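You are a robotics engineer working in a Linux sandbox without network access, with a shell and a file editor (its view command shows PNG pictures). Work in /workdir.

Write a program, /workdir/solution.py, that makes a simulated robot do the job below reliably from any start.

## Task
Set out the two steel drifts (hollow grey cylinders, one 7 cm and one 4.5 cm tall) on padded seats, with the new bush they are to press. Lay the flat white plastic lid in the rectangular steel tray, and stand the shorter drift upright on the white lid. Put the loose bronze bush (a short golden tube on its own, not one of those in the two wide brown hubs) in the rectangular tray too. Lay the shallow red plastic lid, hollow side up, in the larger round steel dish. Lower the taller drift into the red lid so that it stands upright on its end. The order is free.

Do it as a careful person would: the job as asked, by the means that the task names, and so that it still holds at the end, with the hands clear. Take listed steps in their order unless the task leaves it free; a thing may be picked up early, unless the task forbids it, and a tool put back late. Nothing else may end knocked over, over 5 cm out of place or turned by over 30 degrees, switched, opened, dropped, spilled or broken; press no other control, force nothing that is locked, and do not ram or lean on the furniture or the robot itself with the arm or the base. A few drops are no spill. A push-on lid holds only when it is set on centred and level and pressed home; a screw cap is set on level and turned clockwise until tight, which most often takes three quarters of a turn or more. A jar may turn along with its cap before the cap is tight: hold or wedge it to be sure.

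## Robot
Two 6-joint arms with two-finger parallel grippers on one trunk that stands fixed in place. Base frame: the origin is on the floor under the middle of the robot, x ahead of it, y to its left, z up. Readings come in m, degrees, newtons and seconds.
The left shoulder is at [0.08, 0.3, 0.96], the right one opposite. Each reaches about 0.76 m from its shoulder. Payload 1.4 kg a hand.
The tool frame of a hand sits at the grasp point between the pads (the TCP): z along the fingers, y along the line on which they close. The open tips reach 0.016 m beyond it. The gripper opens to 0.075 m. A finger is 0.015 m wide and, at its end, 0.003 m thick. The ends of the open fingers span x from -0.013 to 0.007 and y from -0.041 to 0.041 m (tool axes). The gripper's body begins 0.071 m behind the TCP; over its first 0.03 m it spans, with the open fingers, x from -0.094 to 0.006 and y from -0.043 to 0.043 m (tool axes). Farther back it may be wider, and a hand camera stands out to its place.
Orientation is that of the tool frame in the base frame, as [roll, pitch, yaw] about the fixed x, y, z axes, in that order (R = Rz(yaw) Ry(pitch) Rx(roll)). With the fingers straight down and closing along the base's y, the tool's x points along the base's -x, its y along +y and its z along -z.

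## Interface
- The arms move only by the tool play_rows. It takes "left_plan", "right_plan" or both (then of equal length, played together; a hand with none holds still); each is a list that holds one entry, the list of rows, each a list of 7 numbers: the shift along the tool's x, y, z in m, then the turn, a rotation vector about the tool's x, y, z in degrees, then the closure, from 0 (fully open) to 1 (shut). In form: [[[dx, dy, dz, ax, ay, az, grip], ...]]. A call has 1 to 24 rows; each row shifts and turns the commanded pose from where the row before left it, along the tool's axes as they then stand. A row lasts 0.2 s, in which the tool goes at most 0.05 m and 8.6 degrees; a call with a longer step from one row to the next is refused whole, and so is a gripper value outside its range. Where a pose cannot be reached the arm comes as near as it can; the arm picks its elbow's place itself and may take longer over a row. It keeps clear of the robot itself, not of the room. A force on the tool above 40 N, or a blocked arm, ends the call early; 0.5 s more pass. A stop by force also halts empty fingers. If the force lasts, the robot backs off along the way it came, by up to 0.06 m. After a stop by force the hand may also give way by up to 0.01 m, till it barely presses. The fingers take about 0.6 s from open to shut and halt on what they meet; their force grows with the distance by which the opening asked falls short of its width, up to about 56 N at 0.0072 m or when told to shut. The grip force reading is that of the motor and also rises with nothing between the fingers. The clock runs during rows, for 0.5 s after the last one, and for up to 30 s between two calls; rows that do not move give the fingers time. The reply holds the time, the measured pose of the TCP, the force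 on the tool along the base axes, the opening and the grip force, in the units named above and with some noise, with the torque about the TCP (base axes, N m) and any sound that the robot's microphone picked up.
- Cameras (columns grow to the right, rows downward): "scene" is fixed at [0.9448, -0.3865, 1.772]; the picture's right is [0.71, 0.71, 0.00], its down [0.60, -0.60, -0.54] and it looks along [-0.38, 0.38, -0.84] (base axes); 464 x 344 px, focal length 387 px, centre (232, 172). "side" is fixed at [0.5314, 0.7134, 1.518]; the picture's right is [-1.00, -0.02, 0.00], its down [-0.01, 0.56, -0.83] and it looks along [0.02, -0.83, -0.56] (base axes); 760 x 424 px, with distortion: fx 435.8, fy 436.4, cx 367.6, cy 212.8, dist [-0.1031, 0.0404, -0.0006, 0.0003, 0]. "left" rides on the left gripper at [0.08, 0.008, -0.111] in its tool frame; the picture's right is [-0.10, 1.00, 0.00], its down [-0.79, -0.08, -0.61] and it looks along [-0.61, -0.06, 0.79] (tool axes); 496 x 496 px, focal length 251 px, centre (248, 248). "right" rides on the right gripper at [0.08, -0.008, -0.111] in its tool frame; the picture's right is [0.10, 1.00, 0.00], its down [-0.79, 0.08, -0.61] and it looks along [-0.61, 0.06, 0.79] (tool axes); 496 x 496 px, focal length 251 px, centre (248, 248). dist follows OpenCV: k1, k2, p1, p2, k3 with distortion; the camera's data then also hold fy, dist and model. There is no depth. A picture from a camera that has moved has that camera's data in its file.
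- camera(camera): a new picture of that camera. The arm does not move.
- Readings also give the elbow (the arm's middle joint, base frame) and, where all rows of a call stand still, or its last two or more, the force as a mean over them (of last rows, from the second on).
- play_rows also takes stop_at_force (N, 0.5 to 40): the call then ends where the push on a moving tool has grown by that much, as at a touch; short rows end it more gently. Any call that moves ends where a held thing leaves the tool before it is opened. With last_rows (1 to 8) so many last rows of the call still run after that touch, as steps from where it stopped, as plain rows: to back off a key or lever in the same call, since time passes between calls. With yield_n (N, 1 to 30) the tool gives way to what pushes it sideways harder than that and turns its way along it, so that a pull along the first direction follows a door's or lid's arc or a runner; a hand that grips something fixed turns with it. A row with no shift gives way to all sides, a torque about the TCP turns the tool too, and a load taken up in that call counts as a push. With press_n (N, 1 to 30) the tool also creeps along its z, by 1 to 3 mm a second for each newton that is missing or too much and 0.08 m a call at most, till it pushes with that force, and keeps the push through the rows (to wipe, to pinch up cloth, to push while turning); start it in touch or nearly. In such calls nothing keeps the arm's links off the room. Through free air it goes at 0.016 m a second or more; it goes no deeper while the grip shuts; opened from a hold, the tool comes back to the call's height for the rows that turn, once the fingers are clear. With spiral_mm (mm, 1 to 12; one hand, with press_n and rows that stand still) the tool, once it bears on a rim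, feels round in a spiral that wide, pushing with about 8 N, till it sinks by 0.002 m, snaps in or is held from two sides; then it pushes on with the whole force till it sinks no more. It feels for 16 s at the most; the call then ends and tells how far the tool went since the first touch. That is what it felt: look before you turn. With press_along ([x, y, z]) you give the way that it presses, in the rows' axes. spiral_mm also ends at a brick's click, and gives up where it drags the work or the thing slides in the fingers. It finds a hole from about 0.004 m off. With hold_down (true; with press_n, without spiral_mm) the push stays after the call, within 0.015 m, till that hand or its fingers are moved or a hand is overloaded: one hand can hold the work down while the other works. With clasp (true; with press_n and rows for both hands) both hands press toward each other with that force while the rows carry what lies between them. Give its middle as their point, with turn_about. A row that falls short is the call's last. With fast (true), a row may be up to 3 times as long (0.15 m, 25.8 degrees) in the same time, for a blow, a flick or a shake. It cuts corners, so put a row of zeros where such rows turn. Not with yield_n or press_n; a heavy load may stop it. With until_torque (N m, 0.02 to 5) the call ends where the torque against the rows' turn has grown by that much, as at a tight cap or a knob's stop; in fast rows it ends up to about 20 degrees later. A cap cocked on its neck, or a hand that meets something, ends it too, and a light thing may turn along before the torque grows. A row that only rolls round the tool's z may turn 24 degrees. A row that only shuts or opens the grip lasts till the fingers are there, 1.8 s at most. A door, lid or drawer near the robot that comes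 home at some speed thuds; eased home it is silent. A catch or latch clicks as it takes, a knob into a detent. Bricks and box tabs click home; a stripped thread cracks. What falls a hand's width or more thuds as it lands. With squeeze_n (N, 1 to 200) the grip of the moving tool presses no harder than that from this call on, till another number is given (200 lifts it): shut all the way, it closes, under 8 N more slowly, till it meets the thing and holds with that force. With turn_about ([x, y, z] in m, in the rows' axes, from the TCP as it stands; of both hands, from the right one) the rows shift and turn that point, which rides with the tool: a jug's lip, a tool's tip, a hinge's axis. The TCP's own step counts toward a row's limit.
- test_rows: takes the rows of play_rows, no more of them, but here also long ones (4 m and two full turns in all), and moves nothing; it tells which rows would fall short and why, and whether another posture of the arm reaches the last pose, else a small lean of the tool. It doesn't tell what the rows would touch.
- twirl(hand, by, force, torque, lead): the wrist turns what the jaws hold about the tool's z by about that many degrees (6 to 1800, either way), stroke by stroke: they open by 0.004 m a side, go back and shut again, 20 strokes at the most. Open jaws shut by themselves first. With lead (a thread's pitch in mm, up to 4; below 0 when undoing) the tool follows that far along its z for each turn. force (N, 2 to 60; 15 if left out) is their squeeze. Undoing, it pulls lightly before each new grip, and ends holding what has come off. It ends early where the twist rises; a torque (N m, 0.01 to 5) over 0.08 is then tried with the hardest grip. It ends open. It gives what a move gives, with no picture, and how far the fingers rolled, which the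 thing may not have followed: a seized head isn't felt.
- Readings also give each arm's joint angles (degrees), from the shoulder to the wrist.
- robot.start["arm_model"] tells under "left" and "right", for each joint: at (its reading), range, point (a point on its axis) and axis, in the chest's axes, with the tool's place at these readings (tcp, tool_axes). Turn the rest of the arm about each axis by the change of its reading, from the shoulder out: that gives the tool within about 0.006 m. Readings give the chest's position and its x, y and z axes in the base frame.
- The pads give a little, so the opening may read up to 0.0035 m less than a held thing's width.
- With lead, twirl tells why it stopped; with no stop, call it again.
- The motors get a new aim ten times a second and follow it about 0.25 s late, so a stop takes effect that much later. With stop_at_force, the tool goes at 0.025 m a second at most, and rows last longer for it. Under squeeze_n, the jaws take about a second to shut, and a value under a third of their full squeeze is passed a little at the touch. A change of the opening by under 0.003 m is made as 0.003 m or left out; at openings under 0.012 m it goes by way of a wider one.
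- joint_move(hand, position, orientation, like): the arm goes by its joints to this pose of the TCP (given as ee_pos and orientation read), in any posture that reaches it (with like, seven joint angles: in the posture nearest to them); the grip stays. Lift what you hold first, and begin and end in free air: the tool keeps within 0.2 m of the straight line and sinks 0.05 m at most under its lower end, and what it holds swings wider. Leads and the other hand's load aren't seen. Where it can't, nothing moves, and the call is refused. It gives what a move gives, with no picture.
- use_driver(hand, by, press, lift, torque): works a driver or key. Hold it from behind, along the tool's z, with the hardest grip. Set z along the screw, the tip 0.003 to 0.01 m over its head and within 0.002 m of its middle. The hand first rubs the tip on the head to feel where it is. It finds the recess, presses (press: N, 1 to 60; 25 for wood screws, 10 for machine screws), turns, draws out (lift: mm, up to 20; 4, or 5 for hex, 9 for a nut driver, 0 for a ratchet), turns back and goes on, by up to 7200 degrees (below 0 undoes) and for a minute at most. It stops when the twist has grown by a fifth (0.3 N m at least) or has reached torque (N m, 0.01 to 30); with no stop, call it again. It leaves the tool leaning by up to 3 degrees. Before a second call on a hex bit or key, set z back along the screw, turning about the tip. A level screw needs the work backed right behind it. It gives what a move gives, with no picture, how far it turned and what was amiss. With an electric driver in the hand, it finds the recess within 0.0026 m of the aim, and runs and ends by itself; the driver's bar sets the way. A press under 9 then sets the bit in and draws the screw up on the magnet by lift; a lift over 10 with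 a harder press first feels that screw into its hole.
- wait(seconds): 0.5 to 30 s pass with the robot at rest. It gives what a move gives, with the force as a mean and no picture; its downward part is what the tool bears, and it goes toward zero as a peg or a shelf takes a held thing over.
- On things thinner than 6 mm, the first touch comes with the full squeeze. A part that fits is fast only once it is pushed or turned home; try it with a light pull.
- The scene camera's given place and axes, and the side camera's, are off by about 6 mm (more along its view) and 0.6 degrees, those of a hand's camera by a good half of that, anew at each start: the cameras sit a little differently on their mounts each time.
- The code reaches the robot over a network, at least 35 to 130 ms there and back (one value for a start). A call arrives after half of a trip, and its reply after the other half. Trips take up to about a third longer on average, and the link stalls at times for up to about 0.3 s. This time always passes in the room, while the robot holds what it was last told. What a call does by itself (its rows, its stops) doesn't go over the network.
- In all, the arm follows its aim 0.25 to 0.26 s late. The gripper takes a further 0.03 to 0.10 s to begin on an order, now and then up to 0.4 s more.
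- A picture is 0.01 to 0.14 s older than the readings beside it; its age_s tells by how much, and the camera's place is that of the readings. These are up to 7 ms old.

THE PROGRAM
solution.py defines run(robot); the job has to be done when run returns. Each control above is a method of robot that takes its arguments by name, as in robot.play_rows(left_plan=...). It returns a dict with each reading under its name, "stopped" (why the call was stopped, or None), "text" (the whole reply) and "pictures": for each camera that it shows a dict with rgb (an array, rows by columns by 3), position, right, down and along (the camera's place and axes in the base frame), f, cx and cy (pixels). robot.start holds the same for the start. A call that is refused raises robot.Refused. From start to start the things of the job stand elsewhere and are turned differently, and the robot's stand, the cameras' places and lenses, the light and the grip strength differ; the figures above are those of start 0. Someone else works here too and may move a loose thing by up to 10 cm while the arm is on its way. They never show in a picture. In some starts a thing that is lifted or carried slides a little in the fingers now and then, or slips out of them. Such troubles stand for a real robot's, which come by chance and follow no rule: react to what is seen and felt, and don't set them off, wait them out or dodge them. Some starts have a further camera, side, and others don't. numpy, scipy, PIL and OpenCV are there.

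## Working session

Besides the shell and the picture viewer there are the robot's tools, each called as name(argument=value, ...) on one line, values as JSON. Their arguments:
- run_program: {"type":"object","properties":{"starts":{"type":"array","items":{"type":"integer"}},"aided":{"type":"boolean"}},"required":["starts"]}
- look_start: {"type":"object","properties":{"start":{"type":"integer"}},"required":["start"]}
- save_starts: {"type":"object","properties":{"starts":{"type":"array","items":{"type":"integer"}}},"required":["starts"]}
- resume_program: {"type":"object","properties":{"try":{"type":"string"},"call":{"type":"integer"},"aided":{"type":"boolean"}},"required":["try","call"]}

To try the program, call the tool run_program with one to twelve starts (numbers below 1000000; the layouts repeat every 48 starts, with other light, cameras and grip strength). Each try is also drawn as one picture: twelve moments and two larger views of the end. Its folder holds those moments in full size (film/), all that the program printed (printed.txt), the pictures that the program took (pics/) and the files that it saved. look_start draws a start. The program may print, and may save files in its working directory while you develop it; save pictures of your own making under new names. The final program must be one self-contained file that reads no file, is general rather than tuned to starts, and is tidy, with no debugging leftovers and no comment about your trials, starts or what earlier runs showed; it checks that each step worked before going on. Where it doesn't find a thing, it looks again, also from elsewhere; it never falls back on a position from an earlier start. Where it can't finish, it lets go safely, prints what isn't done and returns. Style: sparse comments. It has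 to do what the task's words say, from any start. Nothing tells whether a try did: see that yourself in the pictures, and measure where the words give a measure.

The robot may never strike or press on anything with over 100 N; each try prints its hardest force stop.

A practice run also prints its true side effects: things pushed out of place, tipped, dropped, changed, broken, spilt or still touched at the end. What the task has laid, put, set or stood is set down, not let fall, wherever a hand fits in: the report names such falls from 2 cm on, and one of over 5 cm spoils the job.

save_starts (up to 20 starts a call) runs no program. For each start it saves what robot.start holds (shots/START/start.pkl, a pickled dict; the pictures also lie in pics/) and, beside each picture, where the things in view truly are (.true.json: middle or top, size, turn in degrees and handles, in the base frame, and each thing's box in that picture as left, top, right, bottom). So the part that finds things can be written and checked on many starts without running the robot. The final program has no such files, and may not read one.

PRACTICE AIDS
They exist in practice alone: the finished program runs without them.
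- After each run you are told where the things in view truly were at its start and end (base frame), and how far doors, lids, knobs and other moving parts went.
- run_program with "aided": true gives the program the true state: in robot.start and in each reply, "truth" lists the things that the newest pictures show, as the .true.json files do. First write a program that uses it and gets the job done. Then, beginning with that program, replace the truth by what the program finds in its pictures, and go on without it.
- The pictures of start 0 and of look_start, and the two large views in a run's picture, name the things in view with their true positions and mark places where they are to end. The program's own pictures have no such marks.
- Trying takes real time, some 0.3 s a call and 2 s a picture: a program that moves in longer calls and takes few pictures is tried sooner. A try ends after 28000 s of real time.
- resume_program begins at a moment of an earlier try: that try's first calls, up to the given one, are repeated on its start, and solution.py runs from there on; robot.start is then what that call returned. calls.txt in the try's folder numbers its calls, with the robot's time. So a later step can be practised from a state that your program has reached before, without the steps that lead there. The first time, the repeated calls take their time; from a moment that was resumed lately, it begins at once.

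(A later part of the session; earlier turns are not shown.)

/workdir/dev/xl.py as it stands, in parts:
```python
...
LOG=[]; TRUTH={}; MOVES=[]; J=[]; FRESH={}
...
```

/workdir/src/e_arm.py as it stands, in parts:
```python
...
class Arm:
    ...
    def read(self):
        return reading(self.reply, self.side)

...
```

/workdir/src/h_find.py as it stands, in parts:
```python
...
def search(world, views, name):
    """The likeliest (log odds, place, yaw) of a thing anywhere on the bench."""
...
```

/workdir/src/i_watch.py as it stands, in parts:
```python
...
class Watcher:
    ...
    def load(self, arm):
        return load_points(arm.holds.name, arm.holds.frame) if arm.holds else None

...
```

View /workdir/runs/019_start7/film.png

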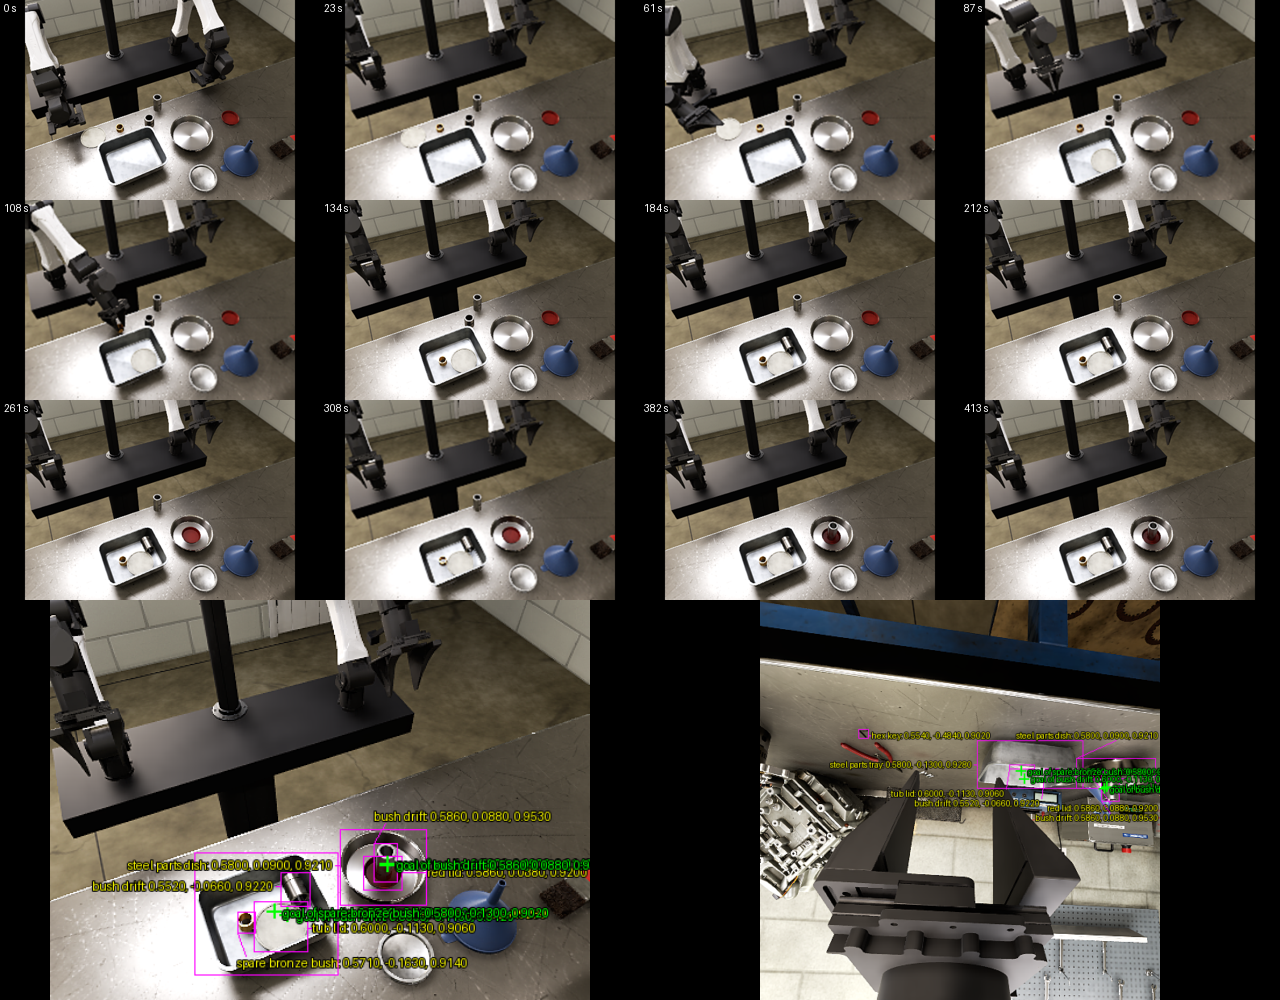

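run_program(starts=[10,11,12,13,14,15,17,18,19,20,21,22], aided=true)

```text
start 10: the program ran to its end; ended at 280 s after 203 calls; force stops 0; side effects: none; picture: runs/020_start10/film.png
truly, at the start (base frame, m): tub lid middle [0.526, -0.232, 0.902], turned -178.0 degrees; steel parts tray top [0.68, -0.13, 0.902], turned -90.0 degrees; bush drift middle [0.562, -0.055, 0.922], turned -5.0 degrees; spare bronze bush middle [0.54, -0.13, 0.91], turned -90.0 degrees; red lid middle [0.56, 0.228, 0.906], turned 103.0 degrees; dish top [0.68, 0.09, 0.914], turned -90.0 degrees; bush drift middle [0.505, 0.049, 0.935], turned -22.0 degrees; red lid top [0.56, 0.228, 0.904], turned 103.0 degrees; hex key middle [0.654, -0.484, 0.902], turned -175.0 degrees; steel parts tray middle [0.68, -0.13, 0.928], turned -90.0 degrees; steel parts dish middle [0.68, 0.09, 0.921], turned -90.0 degrees; ring pliers middle [0.794, -0.478, 0.906], turned -90.0 degrees; pliers handle middle [0.781, -0.526, 0.906], turned to -0.0 degrees (shut 0.0, open 24.0); funnel middle [0.83, 0.19, 0.962], turned -90.0 degrees
truly, at the end (base frame, m): tub lid middle [0.697, -0.104, 0.906], turned -144.0 degrees; steel parts tray top [0.68, -0.13, 0.902], turned -90.0 degrees; bush drift middle [0.701, -0.104, 0.931], turned -14.0 degrees; spare bronze bush middle [0.701, -0.179, 0.914], turned -116.0 degrees; red lid middle [0.683, 0.086, 0.92], turned 95.0 degrees; dish top [0.68, 0.09, 0.914], turned -90.0 degrees; bush drift middle [0.689, 0.086, 0.953], turned -7.0 degrees; red lid top [0.683, 0.086, 0.918], turned 95.0 degrees; steel parts tray middle [0.68, -0.13, 0.928], turned -90.0 degrees; hex key middle [0.654, -0.484, 0.902], turned -175.0 degrees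; steel parts dish middle [0.68, 0.09, 0.921], turned -90.0 degrees
truly, parts that move: pliers handle turns from 0 (shut) to 24 (open) degrees: -0 at the start, -0 to -0 on the way, -0 at the end; test key slides from 0 (shut) to 2 (open) mm: -0 at the start, -0 to -0 on the way, -0 at the end; tester on key slides from 0 (shut) to 2 (open) mm: -0 at the start, -0 to -0 on the way, -0 at the end
pending []

start 11: the program ran to its end; ended at 288 s after 201 calls; force stops 0; side effects: none; picture: runs/020_start11/film.png
truly, at the start (base frame, m): tub lid middle [0.55, -0.2, 0.902], turned -90.0 degrees; steel parts tray top [0.68, -0.08, 0.902], turned -90.0 degrees; bush drift middle [0.517, -0.005, 0.922], turned -125.0 degrees; spare bronze bush middle [0.54, -0.08, 0.91], turned -90.0 degrees; red lid middle [0.607, 0.351, 0.906], turned -134.0 degrees; dish top [0.68, 0.14, 0.914], turned -90.0 degrees; bush drift middle [0.514, 0.21, 0.935], turned 8.0 degrees; red lid top [0.607, 0.351, 0.904], turned -134.0 degrees; hex key middle [0.654, -0.434, 0.902], turned -175.0 degrees; steel parts dish middle [0.68, 0.14, 0.921], turned -90.0 degrees; steel parts tray middle [0.68, -0.08, 0.928], turned -90.0 degrees; ring pliers middle [0.794, -0.428, 0.906], turned -90.0 degrees; pliers handle middle [0.781, -0.476, 0.906], turned to -0.0 degrees (shut 0.0, open 24.0); funnel middle [0.83, 0.24, 0.962], turned -90.0 degrees
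truly, at the end (base frame, m): tub lid middle [0.7, -0.051, 0.906], turned -84.0 degrees; steel parts tray top [0.68, -0.08, 0.902], turned -90.0 degrees; bush drift middle [0.698, -0.045, 0.931], turned -137.0 degrees; spare bronze bush middle [0.679, -0.114, 0.914], turned -113.0 degrees; red lid middle [0.682, 0.138, 0.92], turned -146.0 degrees; dish top [0.68, 0.14, 0.914], turned -90.0 degrees; bush drift middle [0.681, 0.138, 0.953], turned 1.0 degrees; red lid top [0.682, 0.138, 0.918], turned -146.0 degrees; hex key middle [0.654, -0.434, 0.902], turned -175.0 degrees; steel parts dish middle [0.68, 0.14, 0.921], turned -90.0 degrees; steel parts tray middle [0.68, -0.08, 0.928], turned -90.0 degrees; ring pliers middle [0.794, -0.428, 0.906], turned -90.0 degrees
truly, parts that move: pliers handle turns from 0 (shut) to 24 (open) degrees: -0 at the start, -0 to -0 on the way, -0 at the end; test key slides from 0 (shut) to 2 (open) mm: -0 at the start, -0 to -0 on the way, -0 at the end; tester on key slides from 0 (shut) to 2 (open) mm: -0 at the start, -0 to -0 on the way, -0 at the end; bath heat key slides from 0 (shut) to 2 (open) mm: -0 at the start, -0 to -0 on the way, -0 at the end; bath start key slides from 0 (shut) to 2 (open) mm: -0 at the start, -0 to -0 on the way, -0 at the end
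pending []

start 12: the program ran to its end; ended at 285 s after 195 calls; force stops 0; side effects: none; picture: runs/020_start12/film.png
truly, at the start (base frame, m): tub lid middle [0.603, -0.289, 0.902], turned 176.0 degrees; steel parts tray top [0.73, -0.13, 0.902], turned -90.0 degrees; bush drift middle [0.592, -0.062, 0.922], turned -32.0 degrees; spare bronze bush middle [0.59, -0.13, 0.91], turned -90.0 degrees; red lid middle [0.666, 0.292, 0.906], turned 179.0 degrees; dish top [0.73, 0.09, 0.914], turned -90.0 degrees; bush drift middle [0.557, 0.052, 0.935], turned 32.0 degrees; red lid top [0.666, 0.292, 0.904], turned 179.0 degrees; hex key middle [0.704, -0.484, 0.902], turned -175.0 degrees; steel parts tray middle [0.73, -0.13, 0.928], turned -90.0 degrees; steel parts dish middle [0.73, 0.09, 0.921], turned -90.0 degrees
truly, at the end (base frame, m): tub lid middle [0.75, -0.097, 0.906], turned 175.0 degrees; steel parts tray top [0.73, -0.13, 0.902], turned -90.0 degrees; bush drift middle [0.746, -0.107, 0.931], turned -39.0 degrees; spare bronze bush middle [0.74, -0.163, 0.914], turned -106.0 degrees; red lid middle [0.729, 0.086, 0.92], turned 161.0 degrees; dish top [0.73, 0.09, 0.914], turned -90.0 degrees; bush drift middle [0.732, 0.086, 0.953], turned 41.0 degrees; red lid top [0.729, 0.086, 0.918], turned 161.0 degrees; hex key middle [0.704, -0.484, 0.902], turned -175.0 degrees; steel parts tray middle [0.73, -0.13, 0.928], turned -90.0 degrees; steel parts dish middle [0.73, 0.09, 0.921], turned -90.0 degrees
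truly, parts that move: pliers handle turns from 0 (shut) to 24 (open) degrees: -0 at the start, -0 to -0 on the way, -0 at the end; test key slides from 0 (shut) to 2 (open) mm: -0 at the start, -0 to -0 on the way, -0 at the end; tester on key slides from 0 (shut) to 2 (open) mm: -0 at the start, -0 to -0 on the way, -0 at the end; bath heat key slides from 0 (shut) to 2 (open) mm: -0 at the start, -0 to -0 on the way, -0 at the end; bath start key slides from 0 (shut) to 2 (open) mm: -0 at the start, -0 to -0 on the way, -0 at the end
pending []

start 13: the program ran to its end; ended at 319 s after 223 calls; force stops 0; side effects: none; picture: runs/020_start13/film.png
truly, at the start (base frame, m): tub lid middle [0.579, -0.247, 0.902], turned -124.0 degrees; steel parts tray top [0.73, -0.13, 0.902], turned -90.0 degrees; bush drift middle [0.566, -0.074, 0.922], turned 76.0 degrees; spare bronze bush middle [0.59, -0.13, 0.91], turned -90.0 degrees; red lid middle [0.579, 0.196, 0.906], turned 4.0 degrees; dish top [0.719, 0.076, 0.914], turned 86.0 degrees; bush drift middle [0.649, 0.204, 0.935], turned 97.0 degrees; red lid top [0.579, 0.196, 0.904], turned 4.0 degrees; hex key middle [0.704, -0.484, 0.902], turned -175.0 degrees; steel parts tray middle [0.73, -0.13, 0.928], turned -90.0 degrees; steel parts dish middle [0.719, 0.076, 0.921], turned 86.0 degrees
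truly, at the end (base frame, m): tub lid middle [0.75, -0.097, 0.906], turned -124.0 degrees; steel parts tray top [0.73, -0.13, 0.902], turned -90.0 degrees; bush drift middle [0.741, -0.105, 0.931], turned 67.0 degrees; spare bronze bush middle [0.728, -0.159, 0.914], turned -121.0 degrees; red lid middle [0.716, 0.074, 0.92], turned -2.0 degrees; dish top [0.719, 0.076, 0.914], turned 86.0 degrees; bush drift middle [0.723, 0.07, 0.953], turned 89.0 degrees; red lid top [0.716, 0.074, 0.918], turned -2.0 degrees; hex key middle [0.704, -0.484, 0.902], turned -175.0 degrees; steel parts tray middle [0.73, -0.13, 0.928], turned -90.0 degrees; steel parts dish middle [0.719, 0.076, 0.921], turned 86.0 degrees
truly, parts that move: pliers handle turns from 0 (shut) to 24 (open) degrees: -0 at the start, -0 to -0 on the way, -0 at the end; test key slides from 0 (shut) to 2 (open) mm: -0 at the start, -0 to -0 on the way, -0 at the end; tester on key slides from 0 (shut) to 2 (open) mm: -0 at the start, -0 to -0 on the way, -0 at the end; bath heat key slides from 0 (shut) to 2 (open) mm: -0 at the start, -0 to -0 on the way, -0 at the end
Looking again: the short drift is not where it was.
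pending []

start 14: the program ran to its end; ended at 370 s after 235 calls; force stops 0; side effects: none; picture: runs/020_start14/film.png
truly, at the start (base frame, m): tub lid middle [0.531, -0.283, 0.902], turned -157.0 degrees; steel parts tray top [0.68, -0.13, 0.902], turned -90.0 degrees; bush drift middle [0.544, -0.016, 0.922], turned 68.0 degrees; spare bronze bush middle [0.54, -0.13, 0.91], turned -90.0 degrees; red lid middle [0.545, 0.303, 0.906], turned -174.0 degrees; dish top [0.665, 0.076, 0.914], turned 99.0 degrees; bush drift middle [0.527, 0.121, 0.935], turned -9.0 degrees; red lid top [0.545, 0.303, 0.904], turned -174.0 degrees; hex key middle [0.654, -0.484, 0.902], turned -175.0 degrees; steel parts dish middle [0.665, 0.076, 0.921], turned 99.0 degrees; clutch drum middle [0.671, -0.809, 0.94], turned -90.0 degrees; ring pliers middle [0.794, -0.478, 0.906], turned -90.0 degrees; pliers handle middle [0.781, -0.526, 0.906], turned to -0.0 degrees (shut 0.0, open 24.0); funnel middle [0.83, 0.19, 0.962], turned -90.0 degrees; shift solenoid middle [0.722, -0.71, 1.011], turned -158.0 degrees
truly, at the end (base frame, m): tub lid middle [0.7, -0.099, 0.906], turned -147.0 degrees; steel parts tray top [0.68, -0.13, 0.902], turned -90.0 degrees; bush drift middle [0.705, -0.099, 0.931], turned 56.0 degrees; spare bronze bush middle [0.682, -0.164, 0.914], turned -104.0 degrees; red lid middle [0.664, 0.079, 0.92], turned 147.0 degrees; dish top [0.665, 0.076, 0.914], turned 99.0 degrees; bush drift middle [0.671, 0.079, 0.953], turned -7.0 degrees; red lid top [0.664, 0.079, 0.918], turned 147.0 degrees; hex key middle [0.654, -0.484, 0.902], turned -175.0 degrees; steel parts dish middle [0.665, 0.076, 0.921], turned 99.0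 degrees
truly, parts that move: pliers handle turns from 0 (shut) to 24 (open) degrees: -0 at the start, -0 to -0 on the way, -0 at the end; test key slides from 0 (shut) to 2 (open) mm: -0 at the start, -0 to -0 on the way, -0 at the end; tester on key slides from 0 (shut) to 2 (open) mm: -0 at the start, -0 to -0 on the way, -0 at the end
Looking again: the white lid is not where it was.
Looking again: the left hand was stopped.
pending []

start 15: the program ran to its end; ended at 334 s after 227 calls; force stops 0; side effects: none; picture: runs/020_start15/film.png
truly, at the start (base frame, m): tub lid middle [0.527, -0.171, 0.902], turned 67.0 degrees; steel parts tray top [0.68, -0.03, 0.902], turned -90.0 degrees; bush drift middle [0.556, 0.048, 0.922], turned -158.0 degrees; spare bronze bush middle [0.54, -0.03, 0.91], turned -90.0 degrees; red lid middle [0.542, 0.227, 0.906], turned 168.0 degrees; dish top [0.677, 0.197, 0.914], turned -96.0 degrees; bush drift middle [0.513, 0.132, 0.935], turned 83.0 degrees; red lid top [0.542, 0.227, 0.904], turned 168.0 degrees; hex key middle [0.654, -0.384, 0.902], turned -175.0 degrees; steel parts dish middle [0.677, 0.197, 0.921], turned -96.0 degrees; ring pliers middle [0.794, -0.378, 0.906], turned -90.0 degrees; steel parts tray middle [0.68, -0.03, 0.928], turned -90.0 degrees; pliers handle middle [0.781, -0.426, 0.906], turned to -0.0 degrees (shut 0.0, open 24.0); funnel middle [0.83, 0.29, 0.962], turned -90.0 degrees
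truly, at the end (base frame, m): tub lid middle [0.697, -0.004, 0.906], turned 77.0 degrees; steel parts tray top [0.68, -0.03, 0.902], turned -90.0 degrees; bush drift middle [0.688, -0.012, 0.931], turned 179.0 degrees; spare bronze bush middle [0.667, -0.063, 0.914], turned -112.0 degrees; red lid middle [0.682, 0.194, 0.92], turned 167.0 degrees; dish top [0.677, 0.197, 0.914], turned -96.0 degrees; bush drift middle [0.689, 0.195, 0.953], turned 95.0 degrees; red lid top [0.682, 0.194, 0.918], turned 167.0 degrees; hex key middle [0.654, -0.384, 0.902], turned -175.0 degrees; steel parts dish middle [0.677, 0.197, 0.921], turned -96.0 degrees; ring pliers middle [0.794, -0.378, 0.906], turned -90.0 degrees; steel parts tray middle [0.68, -0.03, 0.928], turned -90.0 degrees
truly, parts that move: pliers handle turns from 0 (shut) to 24 (open) degrees: -0 at the start, -0 to -0 on the way, -0 at the end; test key slides from 0 (shut) to 2 (open) mm: -0 at the start, -0 to -0 on the way, -0 at the end; tester on key slides from 0 (shut) to 2 (open) mm: -0 at the start, -0 to -0 on the way, -0 at the end
Looking again: the left hand was stopped.
pending []

start 17: the program ran to its end; ended at 340 s after 203 calls; force stops 0; side effects: red lid was let fall 4 cm into its place; picture: runs/020_start17/film.png
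truly, at the start (base frame, m): tub lid middle [0.588, -0.223, 0.902], turned 76.0 degrees; steel parts tray top [0.73, -0.13, 0.902], turned -90.0 degrees; bush drift middle [0.605, -0.035, 0.922], turned -129.0 degrees; spare bronze bush middle [0.59, -0.13, 0.91], turned -90.0 degrees; red lid middle [0.603, 0.25, 0.906], turned -149.0 degrees; dish top [0.695, 0.094, 0.914], turned 0.0 degrees; bush drift middle [0.588, 0.131, 0.935], turned -2.0 degrees; red lid top [0.603, 0.25, 0.904], turned -149.0 degrees; hex key middle [0.704, -0.484, 0.902], turned -175.0 degrees; steel parts dish middle [0.695, 0.094, 0.921], turned 0.0 degrees; steel parts tray middle [0.73, -0.13, 0.928], turned -90.0 degrees
truly, at the end (base frame, m): tub lid middle [0.751, -0.096, 0.906], turned 74.0 degrees; steel parts tray top [0.73, -0.13, 0.902], turned -90.0 degrees; bush drift middle [0.738, -0.097, 0.931], turned -140.0 degrees; spare bronze bush middle [0.737, -0.166, 0.914], turned -106.0 degrees; red lid middle [0.644, 0.164, 0.929], turned 178.0 degrees; dish top [0.695, 0.094, 0.914], turned 0.0 degrees; bush drift middle [0.588, 0.131, 0.935], turned -2.0 degrees; red lid top [0.645, 0.163, 0.929], turned 178.0 degrees; hex key middle [0.704, -0.484, 0.902], turned -175.0 degrees; steel parts dish middle [0.695, 0.094, 0.921], turned 0.0 degrees; steel parts tray middle [0.73, -0.13, 0.928], turned -90.0 degrees
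truly, parts that move: pliers handle turns from 0 (shut) to 24 (open) degrees: -0 at the start, -0 to -0 on the way, -0 at the end; test key slides from 0 (shut) to 2 (open) mm: -0 at the start, -0 to -0 on the way, -0 at the end; tester on key slides from 0 (shut) to 2 (open) mm: -0 at the start, -0 to -0 on the way, -0 at the end
Looking again: the white lid is not where it was.
Looking again: the left hand was stopped.
Looking again: the red lid is not between the fingers.
pending ['red lid', 'tall drift']

start 18: the program ran to its end; ended at 282 s after 208 calls; force stops 0; side effects: none; picture: runs/020_start18/film.png
truly, at the start (base frame, m): tub lid middle [0.528, -0.245, 0.902], turned -67.0 degrees; steel parts tray top [0.68, -0.13, 0.902], turned -90.0 degrees; bush drift middle [0.532, -0.017, 0.922], turned 115.0 degrees; spare bronze bush middle [0.54, -0.13, 0.91], turned -90.0 degrees; red lid middle [0.59, 0.275, 0.906], turned 101.0 degrees; dish top [0.68, 0.09, 0.914], turned -90.0 degrees; bush drift middle [0.571, 0.106, 0.935], turned -78.0 degrees; red lid top [0.59, 0.275, 0.904], turned 101.0 degrees; hex key middle [0.654, -0.484, 0.902], turned -175.0 degrees; steel parts tray middle [0.68, -0.13, 0.928], turned -90.0 degrees; steel parts dish middle [0.68, 0.09, 0.921], turned -90.0 degrees; ring pliers middle [0.794, -0.478, 0.906], turned -90.0 degrees; pliers handle middle [0.781, -0.526, 0.906], turned to -0.0 degrees (shut 0.0, open 24.0); funnel middle [0.83, 0.19, 0.962], turned -90.0 degrees
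truly, at the end (base frame, m): tub lid middle [0.7, -0.102, 0.906], turned -47.0 degrees; steel parts tray top [0.68, -0.13, 0.902], turned -90.0 degrees; bush drift middle [0.703, -0.104, 0.931], turned 101.0 degrees; spare bronze bush middle [0.691, -0.176, 0.914], turned -117.0 degrees; red lid middle [0.685, 0.088, 0.92], turned 77.0 degrees; dish top [0.68, 0.09, 0.914], turned -90.0 degrees; bush drift middle [0.685, 0.087, 0.953], turned -76.0 degrees; red lid top [0.685, 0.088, 0.918], turned 77.0 degrees; hex key middle [0.654, -0.484, 0.902], turned -175.0 degrees; steel parts tray middle [0.68, -0.13, 0.928], turned -90.0 degrees; steel parts dish middle [0.68, 0.09, 0.921], turned -90.0 degrees
truly, parts that move: pliers handle turns from 0 (shut) to 24 (open) degrees: -0 at the start, -0 to -0 on the way, -0 at the end; test key slides from 0 (shut) to 2 (open) mm: -0 at the start, -0 to -0 on the way, -0 at the end; tester on key slides from 0 (shut) to 2 (open) mm: -0 at the start, -0 to -0 on the way, -0 at the end; bath heat key slides from 0 (shut) to 2 (open) mm: -0 at the start, -0 to -0 on the way, -0 at the end; bath start key slides from 0 (shut) to 2 (open) mm: -0 at the start, -0 to -0 on the way, -0 at the end
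pending []

start 19: the program ran to its end; ended at 344 s after 229 calls; force stops 0; side effects: none; picture: runs/020_start19/film.png
truly, at the start (base frame, m): tub lid middle [0.574, -0.288, 0.902], turned -164.0 degrees; steel parts tray top [0.73, -0.18, 0.902], turned -90.0 degrees; bush drift middle [0.594, -0.06, 0.922], turned 86.0 degrees; spare bronze bush middle [0.59, -0.18, 0.91], turned -90.0 degrees; red lid middle [0.604, 0.251, 0.906], turned -119.0 degrees; dish top [0.73, 0.04, 0.914], turned -90.0 degrees; bush drift middle [0.579, 0.024, 0.935], turned 41.0 degrees; red lid top [0.604, 0.251, 0.904], turned -119.0 degrees; steel parts tray middle [0.73, -0.18, 0.928], turned -90.0 degrees; hex key middle [0.704, -0.534, 0.902], turned -175.0 degrees; steel parts dish middle [0.73, 0.04, 0.921], turned -90.0 degrees
truly, at the end (base frame, m): tub lid middle [0.751, -0.148, 0.906], turned -163.0 degrees; steel parts tray top [0.73, -0.18, 0.902], turned -90.0 degrees; bush drift middle [0.741, -0.148, 0.931], turned 74.0 degrees; spare bronze bush middle [0.725, -0.216, 0.914], turned -101.0 degrees; red lid middle [0.726, 0.046, 0.92], turned -135.0 degrees; dish top [0.73, 0.04, 0.914], turned -90.0 degrees; bush drift middle [0.729, 0.046, 0.953], turned 49.0 degrees; red lid top [0.726, 0.046, 0.918], turned -135.0 degrees; steel parts tray middle [0.73, -0.18, 0.928], turned -90.0 degrees
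truly, parts that move: pliers handle turns from 0 (shut) to 24 (open) degrees: -0 at the start, -0 to -0 on the way, -0 at the end; test key slides from 0 (shut) to 2 (open) mm: -0 at the start, -0 to -0 on the way, -0 at the end; tester on key slides from 0 (shut) to 2 (open) mm: -0 at the start, -0 to -0 on the way, -0 at the end; bath heat key slides from 0 (shut) to 2 (open) mm: -0 at the start, -0 to -0 on the way, -0 at the end
Looking again: the white lid is not where it was.
pending []

start 20: the program ran to its end; ended at 302 s after 205 calls; force stops 0; side effects: none; picture: runs/020_start20/film.png
truly, at the start (base frame, m): tub lid middle [0.538, -0.304, 0.902], turned -81.0 degrees; steel parts tray top [0.68, -0.18, 0.902], turned -90.0 degrees; bush drift middle [0.508, -0.121, 0.922], turned 123.0 degrees; spare bronze bush middle [0.54, -0.18, 0.91], turned -90.0 degrees; red lid middle [0.684, 0.2, 0.906], turned 90.0 degrees; dish top [0.659, 0.053, 0.914], turned -100.0 degrees; bush drift middle [0.524, -0.003, 0.935], turned 29.0 degrees; red lid top [0.684, 0.2, 0.904], turned 90.0 degrees; steel parts dish middle [0.659, 0.053, 0.921], turned -100.0 degrees
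truly, at the end (base frame, m): tub lid middle [0.695, -0.148, 0.906], turned -95.0 degrees; steel parts tray top [0.679, -0.18, 0.902], turned -90.0 degrees; bush drift middle [0.696, -0.148, 0.931], turned 115.0 degrees; spare bronze bush middle [0.68, -0.218, 0.914], turned -121.0 degrees; red lid middle [0.66, 0.052, 0.92], turned 78.0 degrees; dish top [0.659, 0.053, 0.914], turned -100.0 degrees; bush drift middle [0.661, 0.053, 0.953], turned 40.0 degrees; red lid top [0.66, 0.052, 0.918], turned 78.0 degrees; steel parts dish middle [0.659, 0.053, 0.921], turned -100.0 degrees
truly, parts that move: pliers handle turns from 0 (shut) to 24 (open) degrees: -0 at the start, -0 to -0 on the way, -0 at the end; test key slides from 0 (shut) to 2 (open) mm: -0 at the start, -0 to -0 on the way, -0 at the end; tester on key slides from 0 (shut) to 2 (open) mm: -0 at the start, -0 to -0 on the way, -0 at the end; bath start key slides from 0 (shut) to 2 (open) mm: -0 at the start, -0 to -0 on the way, -0 at the end; bath heat key slides from 0 (shut) to 2 (open) mm: -0 at the start, -0 to -0 on the way, -0 at the end
pending []

start 21: the program ran to its end; ended at 305 s after 201 calls; force stops 0; side effects: none; picture: runs/020_start21/film.png
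truly, at the start (base frame, m): tub lid middle [0.592, -0.264, 0.902], turned -3.0 degrees; steel parts tray top [0.73, -0.18, 0.902], turned -90.0 degrees; bush drift middle [0.614, -0.128, 0.922], turned 87.0 degrees; spare bronze bush middle [0.59, -0.18, 0.91], turned -90.0 degrees; red lid middle [0.579, 0.21, 0.906], turned -146.0 degrees; dish top [0.717, 0.055, 0.914], turned -73.0 degrees; bush drift middle [0.579, 0.05, 0.935], turned 87.0 degrees; red lid top [0.579, 0.21, 0.904], turned -146.0 degrees; steel parts tray middle [0.73, -0.18, 0.928], turned -90.0 degrees; hex key middle [0.704, -0.534, 0.902], turned -175.0 degrees; steel parts dish middle [0.717, 0.055, 0.921], turned -73.0 degrees
truly, at the end (base frame, m): tub lid middle [0.745, -0.149, 0.906], turned -4.0 degrees; steel parts tray top [0.73, -0.18, 0.902], turned -90.0 degrees; bush drift middle [0.748, -0.151, 0.931], turned 83.0 degrees; spare bronze bush middle [0.726, -0.212, 0.914], turned -111.0 degrees; red lid middle [0.708, 0.054, 0.92], turned -156.0 degrees; dish top [0.717, 0.055, 0.914], turned -73.0 degrees; bush drift middle [0.713, 0.055, 0.953], turned 91.0 degrees; red lid top [0.708, 0.054, 0.918], turned -156.0 degrees; steel parts tray middle [0.73, -0.18, 0.928], turned -90.0 degrees; hex key middle [0.704, -0.534, 0.902], turned -175.0 degrees
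truly, parts that move: pliers handle turns from 0 (shut) to 24 (open) degrees: -0 at the start, -0 to -0 on the way, -0 at the end; test key slides from 0 (shut) to 2 (open) mm: -0 at the start, -0 to -0 on the way, -0 at the end; tester on key slides from 0 (shut) to 2 (open) mm: -0 at the start, -0 to -0 on the way, -0 at the end; bath heat key slides from 0 (shut) to 2 (open) mm: -0 at the start, -0 to -0 on the way, -0 at the end
pending []

start 22: the program ran to its end; ended at 289 s after 208 calls; force stops 0; side effects: none; picture: runs/020_start22/film.png
truly, at the start (base frame, m): tub lid middle [0.526, -0.252, 0.902], turned 179.0 degrees; steel parts tray top [0.68, -0.13, 0.902], turned -90.0 degrees; bush drift middle [0.516, -0.05, 0.922], turned -109.0 degrees; spare bronze bush middle [0.54, -0.13, 0.91], turned -90.0 degrees; red lid middle [0.662, 0.244, 0.906], turned 19.0 degrees; dish top [0.661, 0.071, 0.914], turned 107.0 degrees; bush drift middle [0.535, 0.139, 0.935], turned -101.0 degrees; red lid top [0.662, 0.244, 0.904], turned 19.0 degrees; hex key middle [0.654, -0.484, 0.902], turned -175.0 degrees; steel parts tray middle [0.68, -0.13, 0.928], turned -90.0 degrees; steel parts dish middle [0.661, 0.071, 0.921], turned 107.0 degrees; ring pliers middle [0.794, -0.478, 0.906], turned -90.0 degrees; pliers handle middle [0.781, -0.526, 0.906], turned to -0.0 degrees (shut 0.0, open 24.0); funnel middle [0.83, 0.19, 0.962], turned -90.0 degrees
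truly, at the end (base frame, m): tub lid middle [0.699, -0.104, 0.906], turned 167.0 degrees; steel parts tray top [0.68, -0.13, 0.902], turned -90.0 degrees; bush drift middle [0.703, -0.105, 0.931], turned -120.0 degrees; spare bronze bush middle [0.69, -0.177, 0.914], turned -116.0 degrees; red lid middle [0.662, 0.066, 0.92], turned 18.0 degrees; dish top [0.661, 0.071, 0.914], turned 107.0 degrees; bush drift middle [0.658, 0.064, 0.953], turned -104.0 degrees; red lid top [0.662, 0.066, 0.918], turned 18.0 degrees; steel parts tray middle [0.68, -0.13, 0.928], turned -90.0 degrees; hex key middle [0.654, -0.484, 0.902], turned -175.0 degrees; steel parts dish middle [0.661, 0.071, 0.921], turned 107.0 degrees
truly, parts that move: pliers handle turns from 0 (shut) to 24 (open) degrees: -0 at the start, -0 to -0 on the way, -0 at the end; test key slides from 0 (shut) to 2 (open) mm: -0 at the start, -0 to -0 on the way, -0 at the end; tester on key slides from 0 (shut) to 2 (open) mm: -0 at the start, -0 to -0 on the way, -0 at the end; bath heat key slides from 0 (shut) to 2 (open) mm: -0 at the start, -0 to -0 on the way, -0 at the end
pending []
```

```bash
cd /workdir; for s in 14 15 17; do echo == $s; grep -h -B2 -A6 STOP runs/020_start$s/out.txt | cut -c1-170; done; cat runs/020_start17/calls.txt | sed -n 150,156p | cut -c1-200
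```

```text
== 14
   see 150 tr0.4(-0,2) di5.1(-4,3) re12.2(1,5) d [-6.  3.  3.] 
  grasp #155 l [0.5448 0.3092 0.9222] t50.2 err [5. 1. 4.] F [-2.  0.  1.] gap 0.0643 7.1 slack 173/174
   STOP 156 stopped in row 5 (left hand): the held thing left the tool; the commanded pose is now the measured one
#156 SETBACK the left hand was stopped
SURVEY 166 tr15(0,2) di12(-4,2) ta15(0,1) wh9(1,2) bu29(-5,4) sh22(-3,3) re26(-3,3) missing [] edge [np.float64(0.479), np.float64(0.48)]
#166 OPTION red lid left 0.0092 [0.53  0.308 0.918] az1 t49
   see 169 tr0.9(0,2) di5.1(-4,3) re12.0(-1,4) d [-7.  2.  4.] 
   see 172 tr0.6(0,2) di4.7(-4,3) re11.5(0,4) d [-8.  2.  4.] 
  grasp #176 l [0.5357 0.3098 0.9205] t49.7 err [ 3. -0.  2.] F [1. 0. 1.] gap 0.0643 6.9 slack 178/181
== 15
   see 99 tr7.0(-8,1) di4.6(-7,-0) re3.3(-6,1) ta8.0(-5,1) sh6.5(-4,2) d [-8. -1.  2.] 
  grasp #103 l [0.549  0.0475 0.9404] t61.6 err [ 3. -1.  4.] F [ 1. -3.  2.] gap 0.035 54.2 slack 103/105
   STOP 106 stopped in row 3 (left hand): the held thing left the tool; the commanded pose is now the measured one
#106 SETBACK the left hand was stopped
SURVEY 116 tr18(-7,1) di20(-7,0) re29(-6,1) ta26(-5,0) wh28(-4,2) bu33(-10,1) sh26(-6,1) missing [] edge [np.float64(0.476), np.float64(0.474)]
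#116 OPTION short drift left 0.0067 [0.543 0.05  0.936] az13 t61
   see 119 tr2.9(-7,1) di4.4(-6,0) re3.6(-5,1) ta6.4(-5,1) sh6.4(-4,1) d [-9. -1.  3.] 
   see 124 tr6.8(-7,1) di4.2(-6,1) re3.9(-5,1) ta7.4(-5,1) sh6.2(-3,2) d [-8. -0.  2.] 
  grasp #128 l [0.5474 0.0488 0.9388] t61.3 err [ 2. -1.  3.] F [-2.  2.  1.] gap 0.0347 53.7 slack 104/106
== 17
   see 159 di3.1(4,-5) ta5.1(4,-4) d [ 5. -1. -6.] held off [-8.  2. -0.] tilt 1
#159 plan red lid 0.0087 [0.693 0.09  0.941] az-2 t55
   STOP 160 stopped in row 13 (left hand): the held thing left the tool; the commanded pose is now the measured one
#160 SETBACK the left hand was stopped
#162 SETBACK the red lid is not between the fingers
SURVEY 171 tr20(5,-5) di13(4,-5) ta22(4,-3) wh14(4,-4) bu38(1,-5) sh28(2,-5) missing ['red lid'] edge [np.float64(0.535), np.float64(0.533)]
SURVEY 179 tr18(4,-4) di16(4,-4) ta26(4,-4) wh14(5,-5) bu41(1,-6) sh31(2,-5) missing ['red lid'] edge [np.float64(0.533), np.float64(0.533)]
SURVEY 187 tr19(4,-4) di14(4,-4) ta17(4,-4) wh12(5,-6) bu24(2,-6) sh25(2,-6) missing ['red lid'] edge [np.float64(0.537), np.float64(0.533)]
SURVEY 195 tr18(4,-4) di15(4,-4) ta27(4,-4) wh12(5,-4) bu41(1,-6) sh29(2,-7) missing ['red lid'] edge [np.float64(0.533), np.float64(0.533)]
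150 236.1 s play_rows
151 236.2 s camera
152 238.4 s play_rows
153 239.4 s play_rows
154 240.4 s play_rows
155 241.2 s play_rows
156 242.8 s play_rows
```

```bash
cd /workdir; ls runs/020_start17/pics | tail -12; ls runs/019_start7/pics | sed -n 45,60p
```

```text
227_scene.json
227_scene.png
228_side.json
228_side.png
230_left.json
230_left.png
233_right.json
233_right.png
235_scene.json
235_scene.png
236_side.json
236_side.png
099_right.json
099_right.png
108_right.json
108_right.png
111_left.json
111_left.png
114_right.json
114_right.png
116_scene.json
116_scene.png
117_side.json
117_side.png
120_right.json
120_right.png
124_right.json
124_right.png
```

```bash
cd /workdir; rm -f dev/m.png; ls runs/020_start17/pics/*.png | sed -n 40,52p | xargs -n1 basename | tr '\n' ' '; python3 - <<'E'
import cv2,glob,numpy as np
a=sorted(glob.glob('runs/020_start17/pics/*left.png'))[-4]
b=sorted(glob.glob('runs/020_start17/pics/*scene.png'))[-1]
c=sorted(glob.glob('runs/019_start7/pics/*right.png'))
c=[f for f in c if int(f.split('/')[-1][:3])>120][:3]
print(a,b,c)
ims=[cv2.imread(f) for f in [a,b]+c[:2]]
ims[1]=cv2.resize(ims[1][20:250,180:410],(496,496),interpolation=cv2.INTER_CUBIC)
cv2.imwrite('dev/m.png',np.vstack([np.hstack(ims[:2]),np.hstack(ims[2:])]))
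E
```

```text
161_right.png 164_left.png 167_right.png 170_scene.png 171_side.png 174_left.png 179_left.png 188_left.png 195_left.png 198_right.png 201_scene.png 202_side.png 204_left.png runs/020_start17/pics/204_left.png runs/020_start17/pics/235_scene.png ['runs/019_start7/pics/124_right.png', 'runs/019_start7/pics/132_right.png', 'runs/019_start7/pics/140_right.png']
```

View /workdir/dev/m.png

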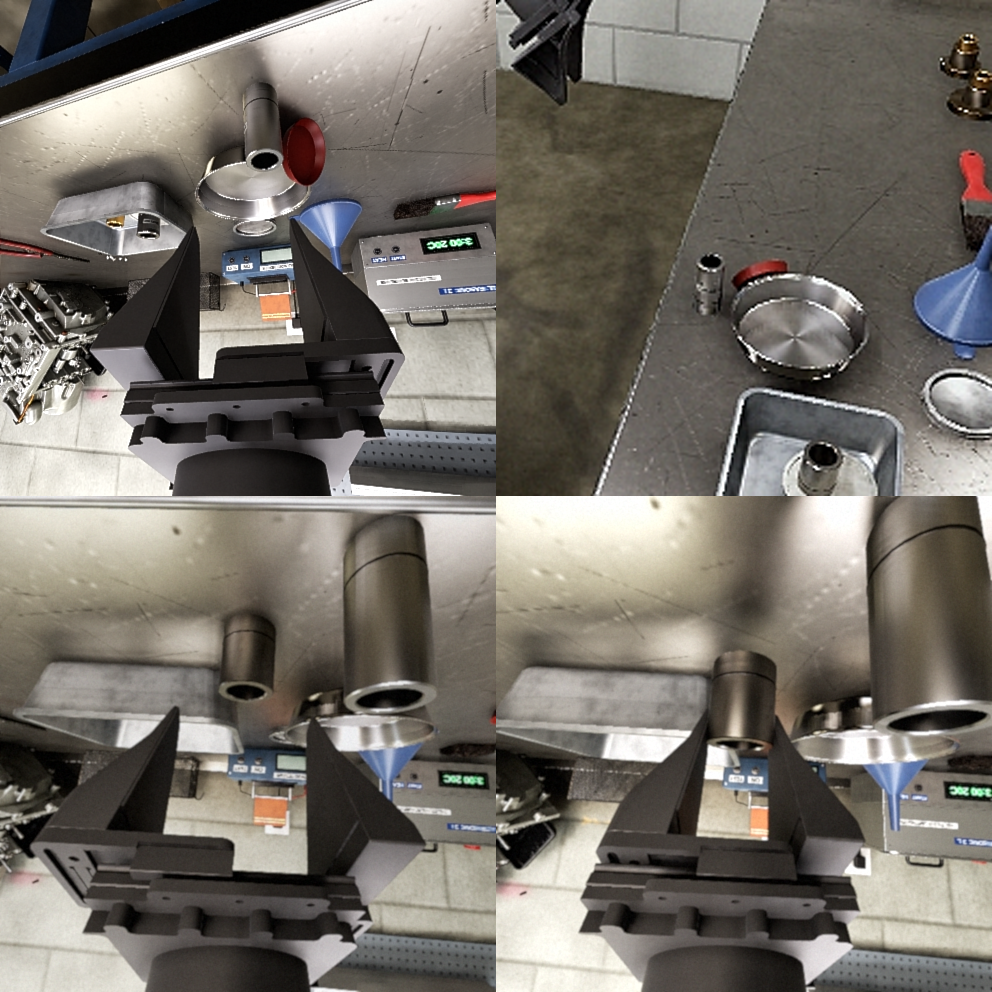

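```bash
cd /workdir
cat > /tmp/slip.py <<'E'
import pickle,glob,re,numpy as np,sys
np.set_printoptions(precision=3,suppress=True,linewidth=200)
for d in sorted(glob.glob('runs/0[12]*_start*')):
    try: t=open(d+'/out.txt').read()
    except: continue
    m=re.findall(r'STOP (\d+) .*left the tool',t)
    if not m: continue
    try: st,LOG,M=pickle.load(open(d+'/log.pkl','rb'))
    except Exception as e: continue
    for n in map(int,m):
        k=[i for i,x in enumerate(M) if x[0]==n]
        if not k: continue
        k=k[0]
        print(d[5:],n,[ (x[0],round(x[7],4),np.round(x[5][0],3).tolist()) for x in M[k-2:k+2]])
E
python3 /tmp/slip.py; grep -h "grasp" runs/0{18,19,20}*/out.txt | awk '$0~/gap 0.06/' | sed 's/.*t\([0-9.]*\) err.*gap/\1/' | cut -c1-22 | tr '\n' '|'
```

```text
015_start6 118 [(116, 0.075, [0.659, 0.309, 0.92]), (117, 0.0646, [0.661, 0.31, 0.92]), (118, 0.0367, [0.655, 0.309, 0.939]), (121, 0.0745, [0.656, 0.309, 0.939])]
018_start0 162 [(159, 0.0664, [0.684, 0.234, 0.933]), (160, 0.0664, [0.689, 0.234, 0.946]), (162, 0.0511, [0.689, 0.209, 1.018]), (163, 0.0004, [0.475, 0.192, 1.068])]
019_start5 141 [(139, 0.075, [0.607, 0.233, 0.922]), (140, 0.0643, [0.609, 0.232, 0.923]), (141, 0.048, [0.599, 0.234, 0.932]), (142, 0.012, [0.586, 0.237, 0.995])]
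019_start7 112 [(109, 0.0351, [0.465, -0.033, 0.955]), (110, 0.0351, [0.472, -0.029, 0.963]), (112, 0.0, [0.544, -0.068, 1.03]), (113, 0.0547, [0.544, -0.067, 1.03])]
020_start14 156 [(154, 0.0749, [0.543, 0.309, 0.922]), (155, 0.0643, [0.545, 0.309, 0.922]), (156, 0.0374, [0.537, 0.308, 0.94]), (157, 0.0554, [0.537, 0.307, 0.94])]
020_start15 106 [(104, 0.035, [0.539, 0.052, 0.943]), (105, 0.035, [0.543, 0.05, 0.951]), (106, 0.0, [0.549, 0.048, 0.968]), (107, 0.0552, [0.55, 0.048, 0.969])]
020_start17 160 [(157, 0.0645, [0.601, 0.249, 0.936]), (158, 0.0645, [0.603, 0.248, 0.941]), (160, 0.0453, [0.666, 0.13, 0.987]), (161, 0.0205, [0.654, 0.133, 1.009])]
51.9 0.0664 14.2 slack|52.8 0.0637 12.2 slack|49.8 0.062 8.4 slack 1|43.1 0.0663 14.0 slack|46.3 0.0636 13.7 slack|49.8 0.0651 8.4 slack |50.4 0.0643 6.4 slack |49.8 0.0645 13.1 slack|43.5 0.062 10.5 slack |43.6 0.063 14.0 slack |48.6 0.0619 10.8 slack|43.0 0.0621 10.0 slack|46.7 0.0666 12.9 slack|52.3 0.0673 6.1 slack |49.4 0.0633 12.5 slack|50.2 0.0643 7.1 slack |49.7 0.0643 6.9 slack |43.1 0.0669 7.2 slack |49.3 0.0651 10.4 slack|49.6 0.0636 14.4 slack|52.5 0.0619 9.9 slack |49.5 0.0658 13.3 slack|49.7 0.0673 6.9 slack |42.8 0.0619 11.9 slack|
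```

```bash
cd /workdir; cat > /tmp/slide.py <<'E'
import glob,re,numpy as np,sys
for d in sorted(glob.glob(sys.argv[1])):
    cur=[];out=[];name=None
    def flush():
        if len(cur)>1:
            a=np.array(cur); ch=np.abs(a[:,:3]-a[0,:3]).max(0)
            if ch[2]>3 or ch[:2].max()>7 or (a[:,3].max()>4 and name not in('red','white')) or (name=='red' and a[:,3].max()>14): out.append('%s %s'%(name,a.astype(int).tolist()))
    for l in open(d+'/out.txt'):
        m=re.search(r'OPTION (\w+)',l)
        if m: flush(); cur=[]; name=m[1]
        m=re.search(r'held off \[(.*)\] tilt (\d+)',l)
        if m: cur.append([*map(float,m[1].split()),float(m[2])])
    flush()
    if out: print(d[5:],out)
E
python3 /tmp/slide.py 'runs/0[12][890]_start*'; grep -h "SURVEY" runs/0{18,19,20}*/out.txt | grep "missing \[\]" | python3 -c "
import sys,re,collections,numpy as np
D=collections.defaultdict(list)
for l in sys.stdin:
    for k,v in re.findall(r' (\w\w)(-?\d+)\(',l): D[k].append(int(v))
for k,v in D.items(): print(k,sorted(v)[:12],np.median(v))"; grep -h "see" runs/0{18,19,20}*/out.txt | python3 -c "
import sys,re,collections,numpy as np
D=collections.defaultdict(list)
for l in sys.stdin:
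    for k,v in re.findall(r' ([a-z][a-z])(-?\d+\.\d)\(',l): D[k].append(float(v))
for k,v in D.items(): print(k,len(v),'neg',(np.array(v)<-.5).sum(),np.percentile(v,[1,5,25,50]).round(1))"
```

```text
019_start4 ['bush [[-4, -2, -1, 1], [-5, -3, 2, 1], [-3, -5, 4, 0]]']
020_start17 ['bush [[-3, 6, -1, 1], [-4, 8, -1, 6], [-3, 8, -1, 7]]']
020_start20 ['bush [[-4, 1, 0, 1], [-9, -1, 4, 1], [-5, -1, 3, 0]]']
tr [10, 12, 12, 13, 13, 13, 14, 14, 14, 14, 14, 14] 19.0
di [6, 7, 7, 7, 7, 7, 8, 8, 8, 8, 8, 9] 16.0
re [15, 16, 16, 17, 17, 17, 17, 17, 17, 18, 18, 18] 30.0
wh [3, 3, 3, 4, 5, 5, 5, 5, 5, 5, 5, 6] 13.0
bu [23, 24, 25, 25, 26, 26, 26, 26, 26, 26, 26, 27] 35.0
sh [16, 16, 17, 20, 20, 20, 20, 21, 21, 21, 21, 21] 27.0
ta [2, 4, 4, 4, 4, 4, 4, 5, 6, 6, 7, 8] 22.0
tr 604 neg 1 [0.3 1.2 2.6 3.6]
bu 178 neg 2 [-0.3  1.2  5.6  8.5]
wh 189 neg 8 [-4.3  0.7  3.6  6.3]
di 477 neg 2 [0.3 0.9 2.7 3.8]
sh 302 neg 5 [-0.8  0.9  2.3  3.8]
re 248 neg 8 [-0.9 -0.2  2.2  4.7]
ta 232 neg 1 [-0.   0.9  2.7  4.3]
```

```bash
cd /workdir; python3 - <<'E'
import pickle,glob
for d,nm in (('runs/019_start7','bush drift'),('runs/020_start17','red lid')):
    st,LOG,M=pickle.load(open(d+'/log.pkl','rb'))
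    for n,c,r in LOG[-2:-1]:
        for t in r['truth']:
            if t['name']==nm: print({k:v for k,v in t.items() if k not in('box',)})
print([ (d[-2:], 'side' in pickle.load(open(d+'/log.pkl','rb'))[0]['pictures']) for d in sorted(glob.glob('runs/020*'))][:12])
E
python3 - <<'E'
import cv2,glob,numpy as np
c=sorted(glob.glob('/workdir/runs/019_start7/pics/*.png'))
c=[f for f in c if 136<int(f.split('/')[-1][:3])<175]
print([f.split('/')[-1] for f in c])
E
```

```text
{'name': 'bush drift', 'centre': [0.552, -0.066, 0.922], 'size': [0.036, 0.036, 0.045], 'yaw': 90.0, 'tilt': 90, 'foot_top_z': [0.897, 0.947]}
{'name': 'bush drift', 'centre': [0.586, 0.088, 0.953], 'size': [0.032, 0.032, 0.07], 'yaw': 138.0, 'tilt': 0, 'foot_top_z': [0.918, 0.988]}
{'name': 'red lid', 'centre': [0.644, 0.164, 0.929], 'size': [0.068, 0.068, 0.012], 'yaw': 178.0, 'tilt': 66, 'foot_top_z': [0.884, 0.975]}
{'name': 'red lid', 'top': [0.645, 0.163, 0.929], 'size': [0.044, 0.044], 'yaw': 178.0}
[('10', True), ('11', True), ('12', True), ('13', True), ('14', True), ('15', True), ('17', True), ('18', True), ('19', True), ('20', True), ('21', True), ('22', True)]
['137_left.png', '140_right.png', '142_scene.png', '143_side.png', '146_left.png', '149_right.png', '151_scene.png', '152_side.png', '154_left.png', '157_right.png', '160_scene.png', '161_side.png', '163_left.png', '167_right.png', '169_scene.png', '170_side.png', '173_left.png']
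```

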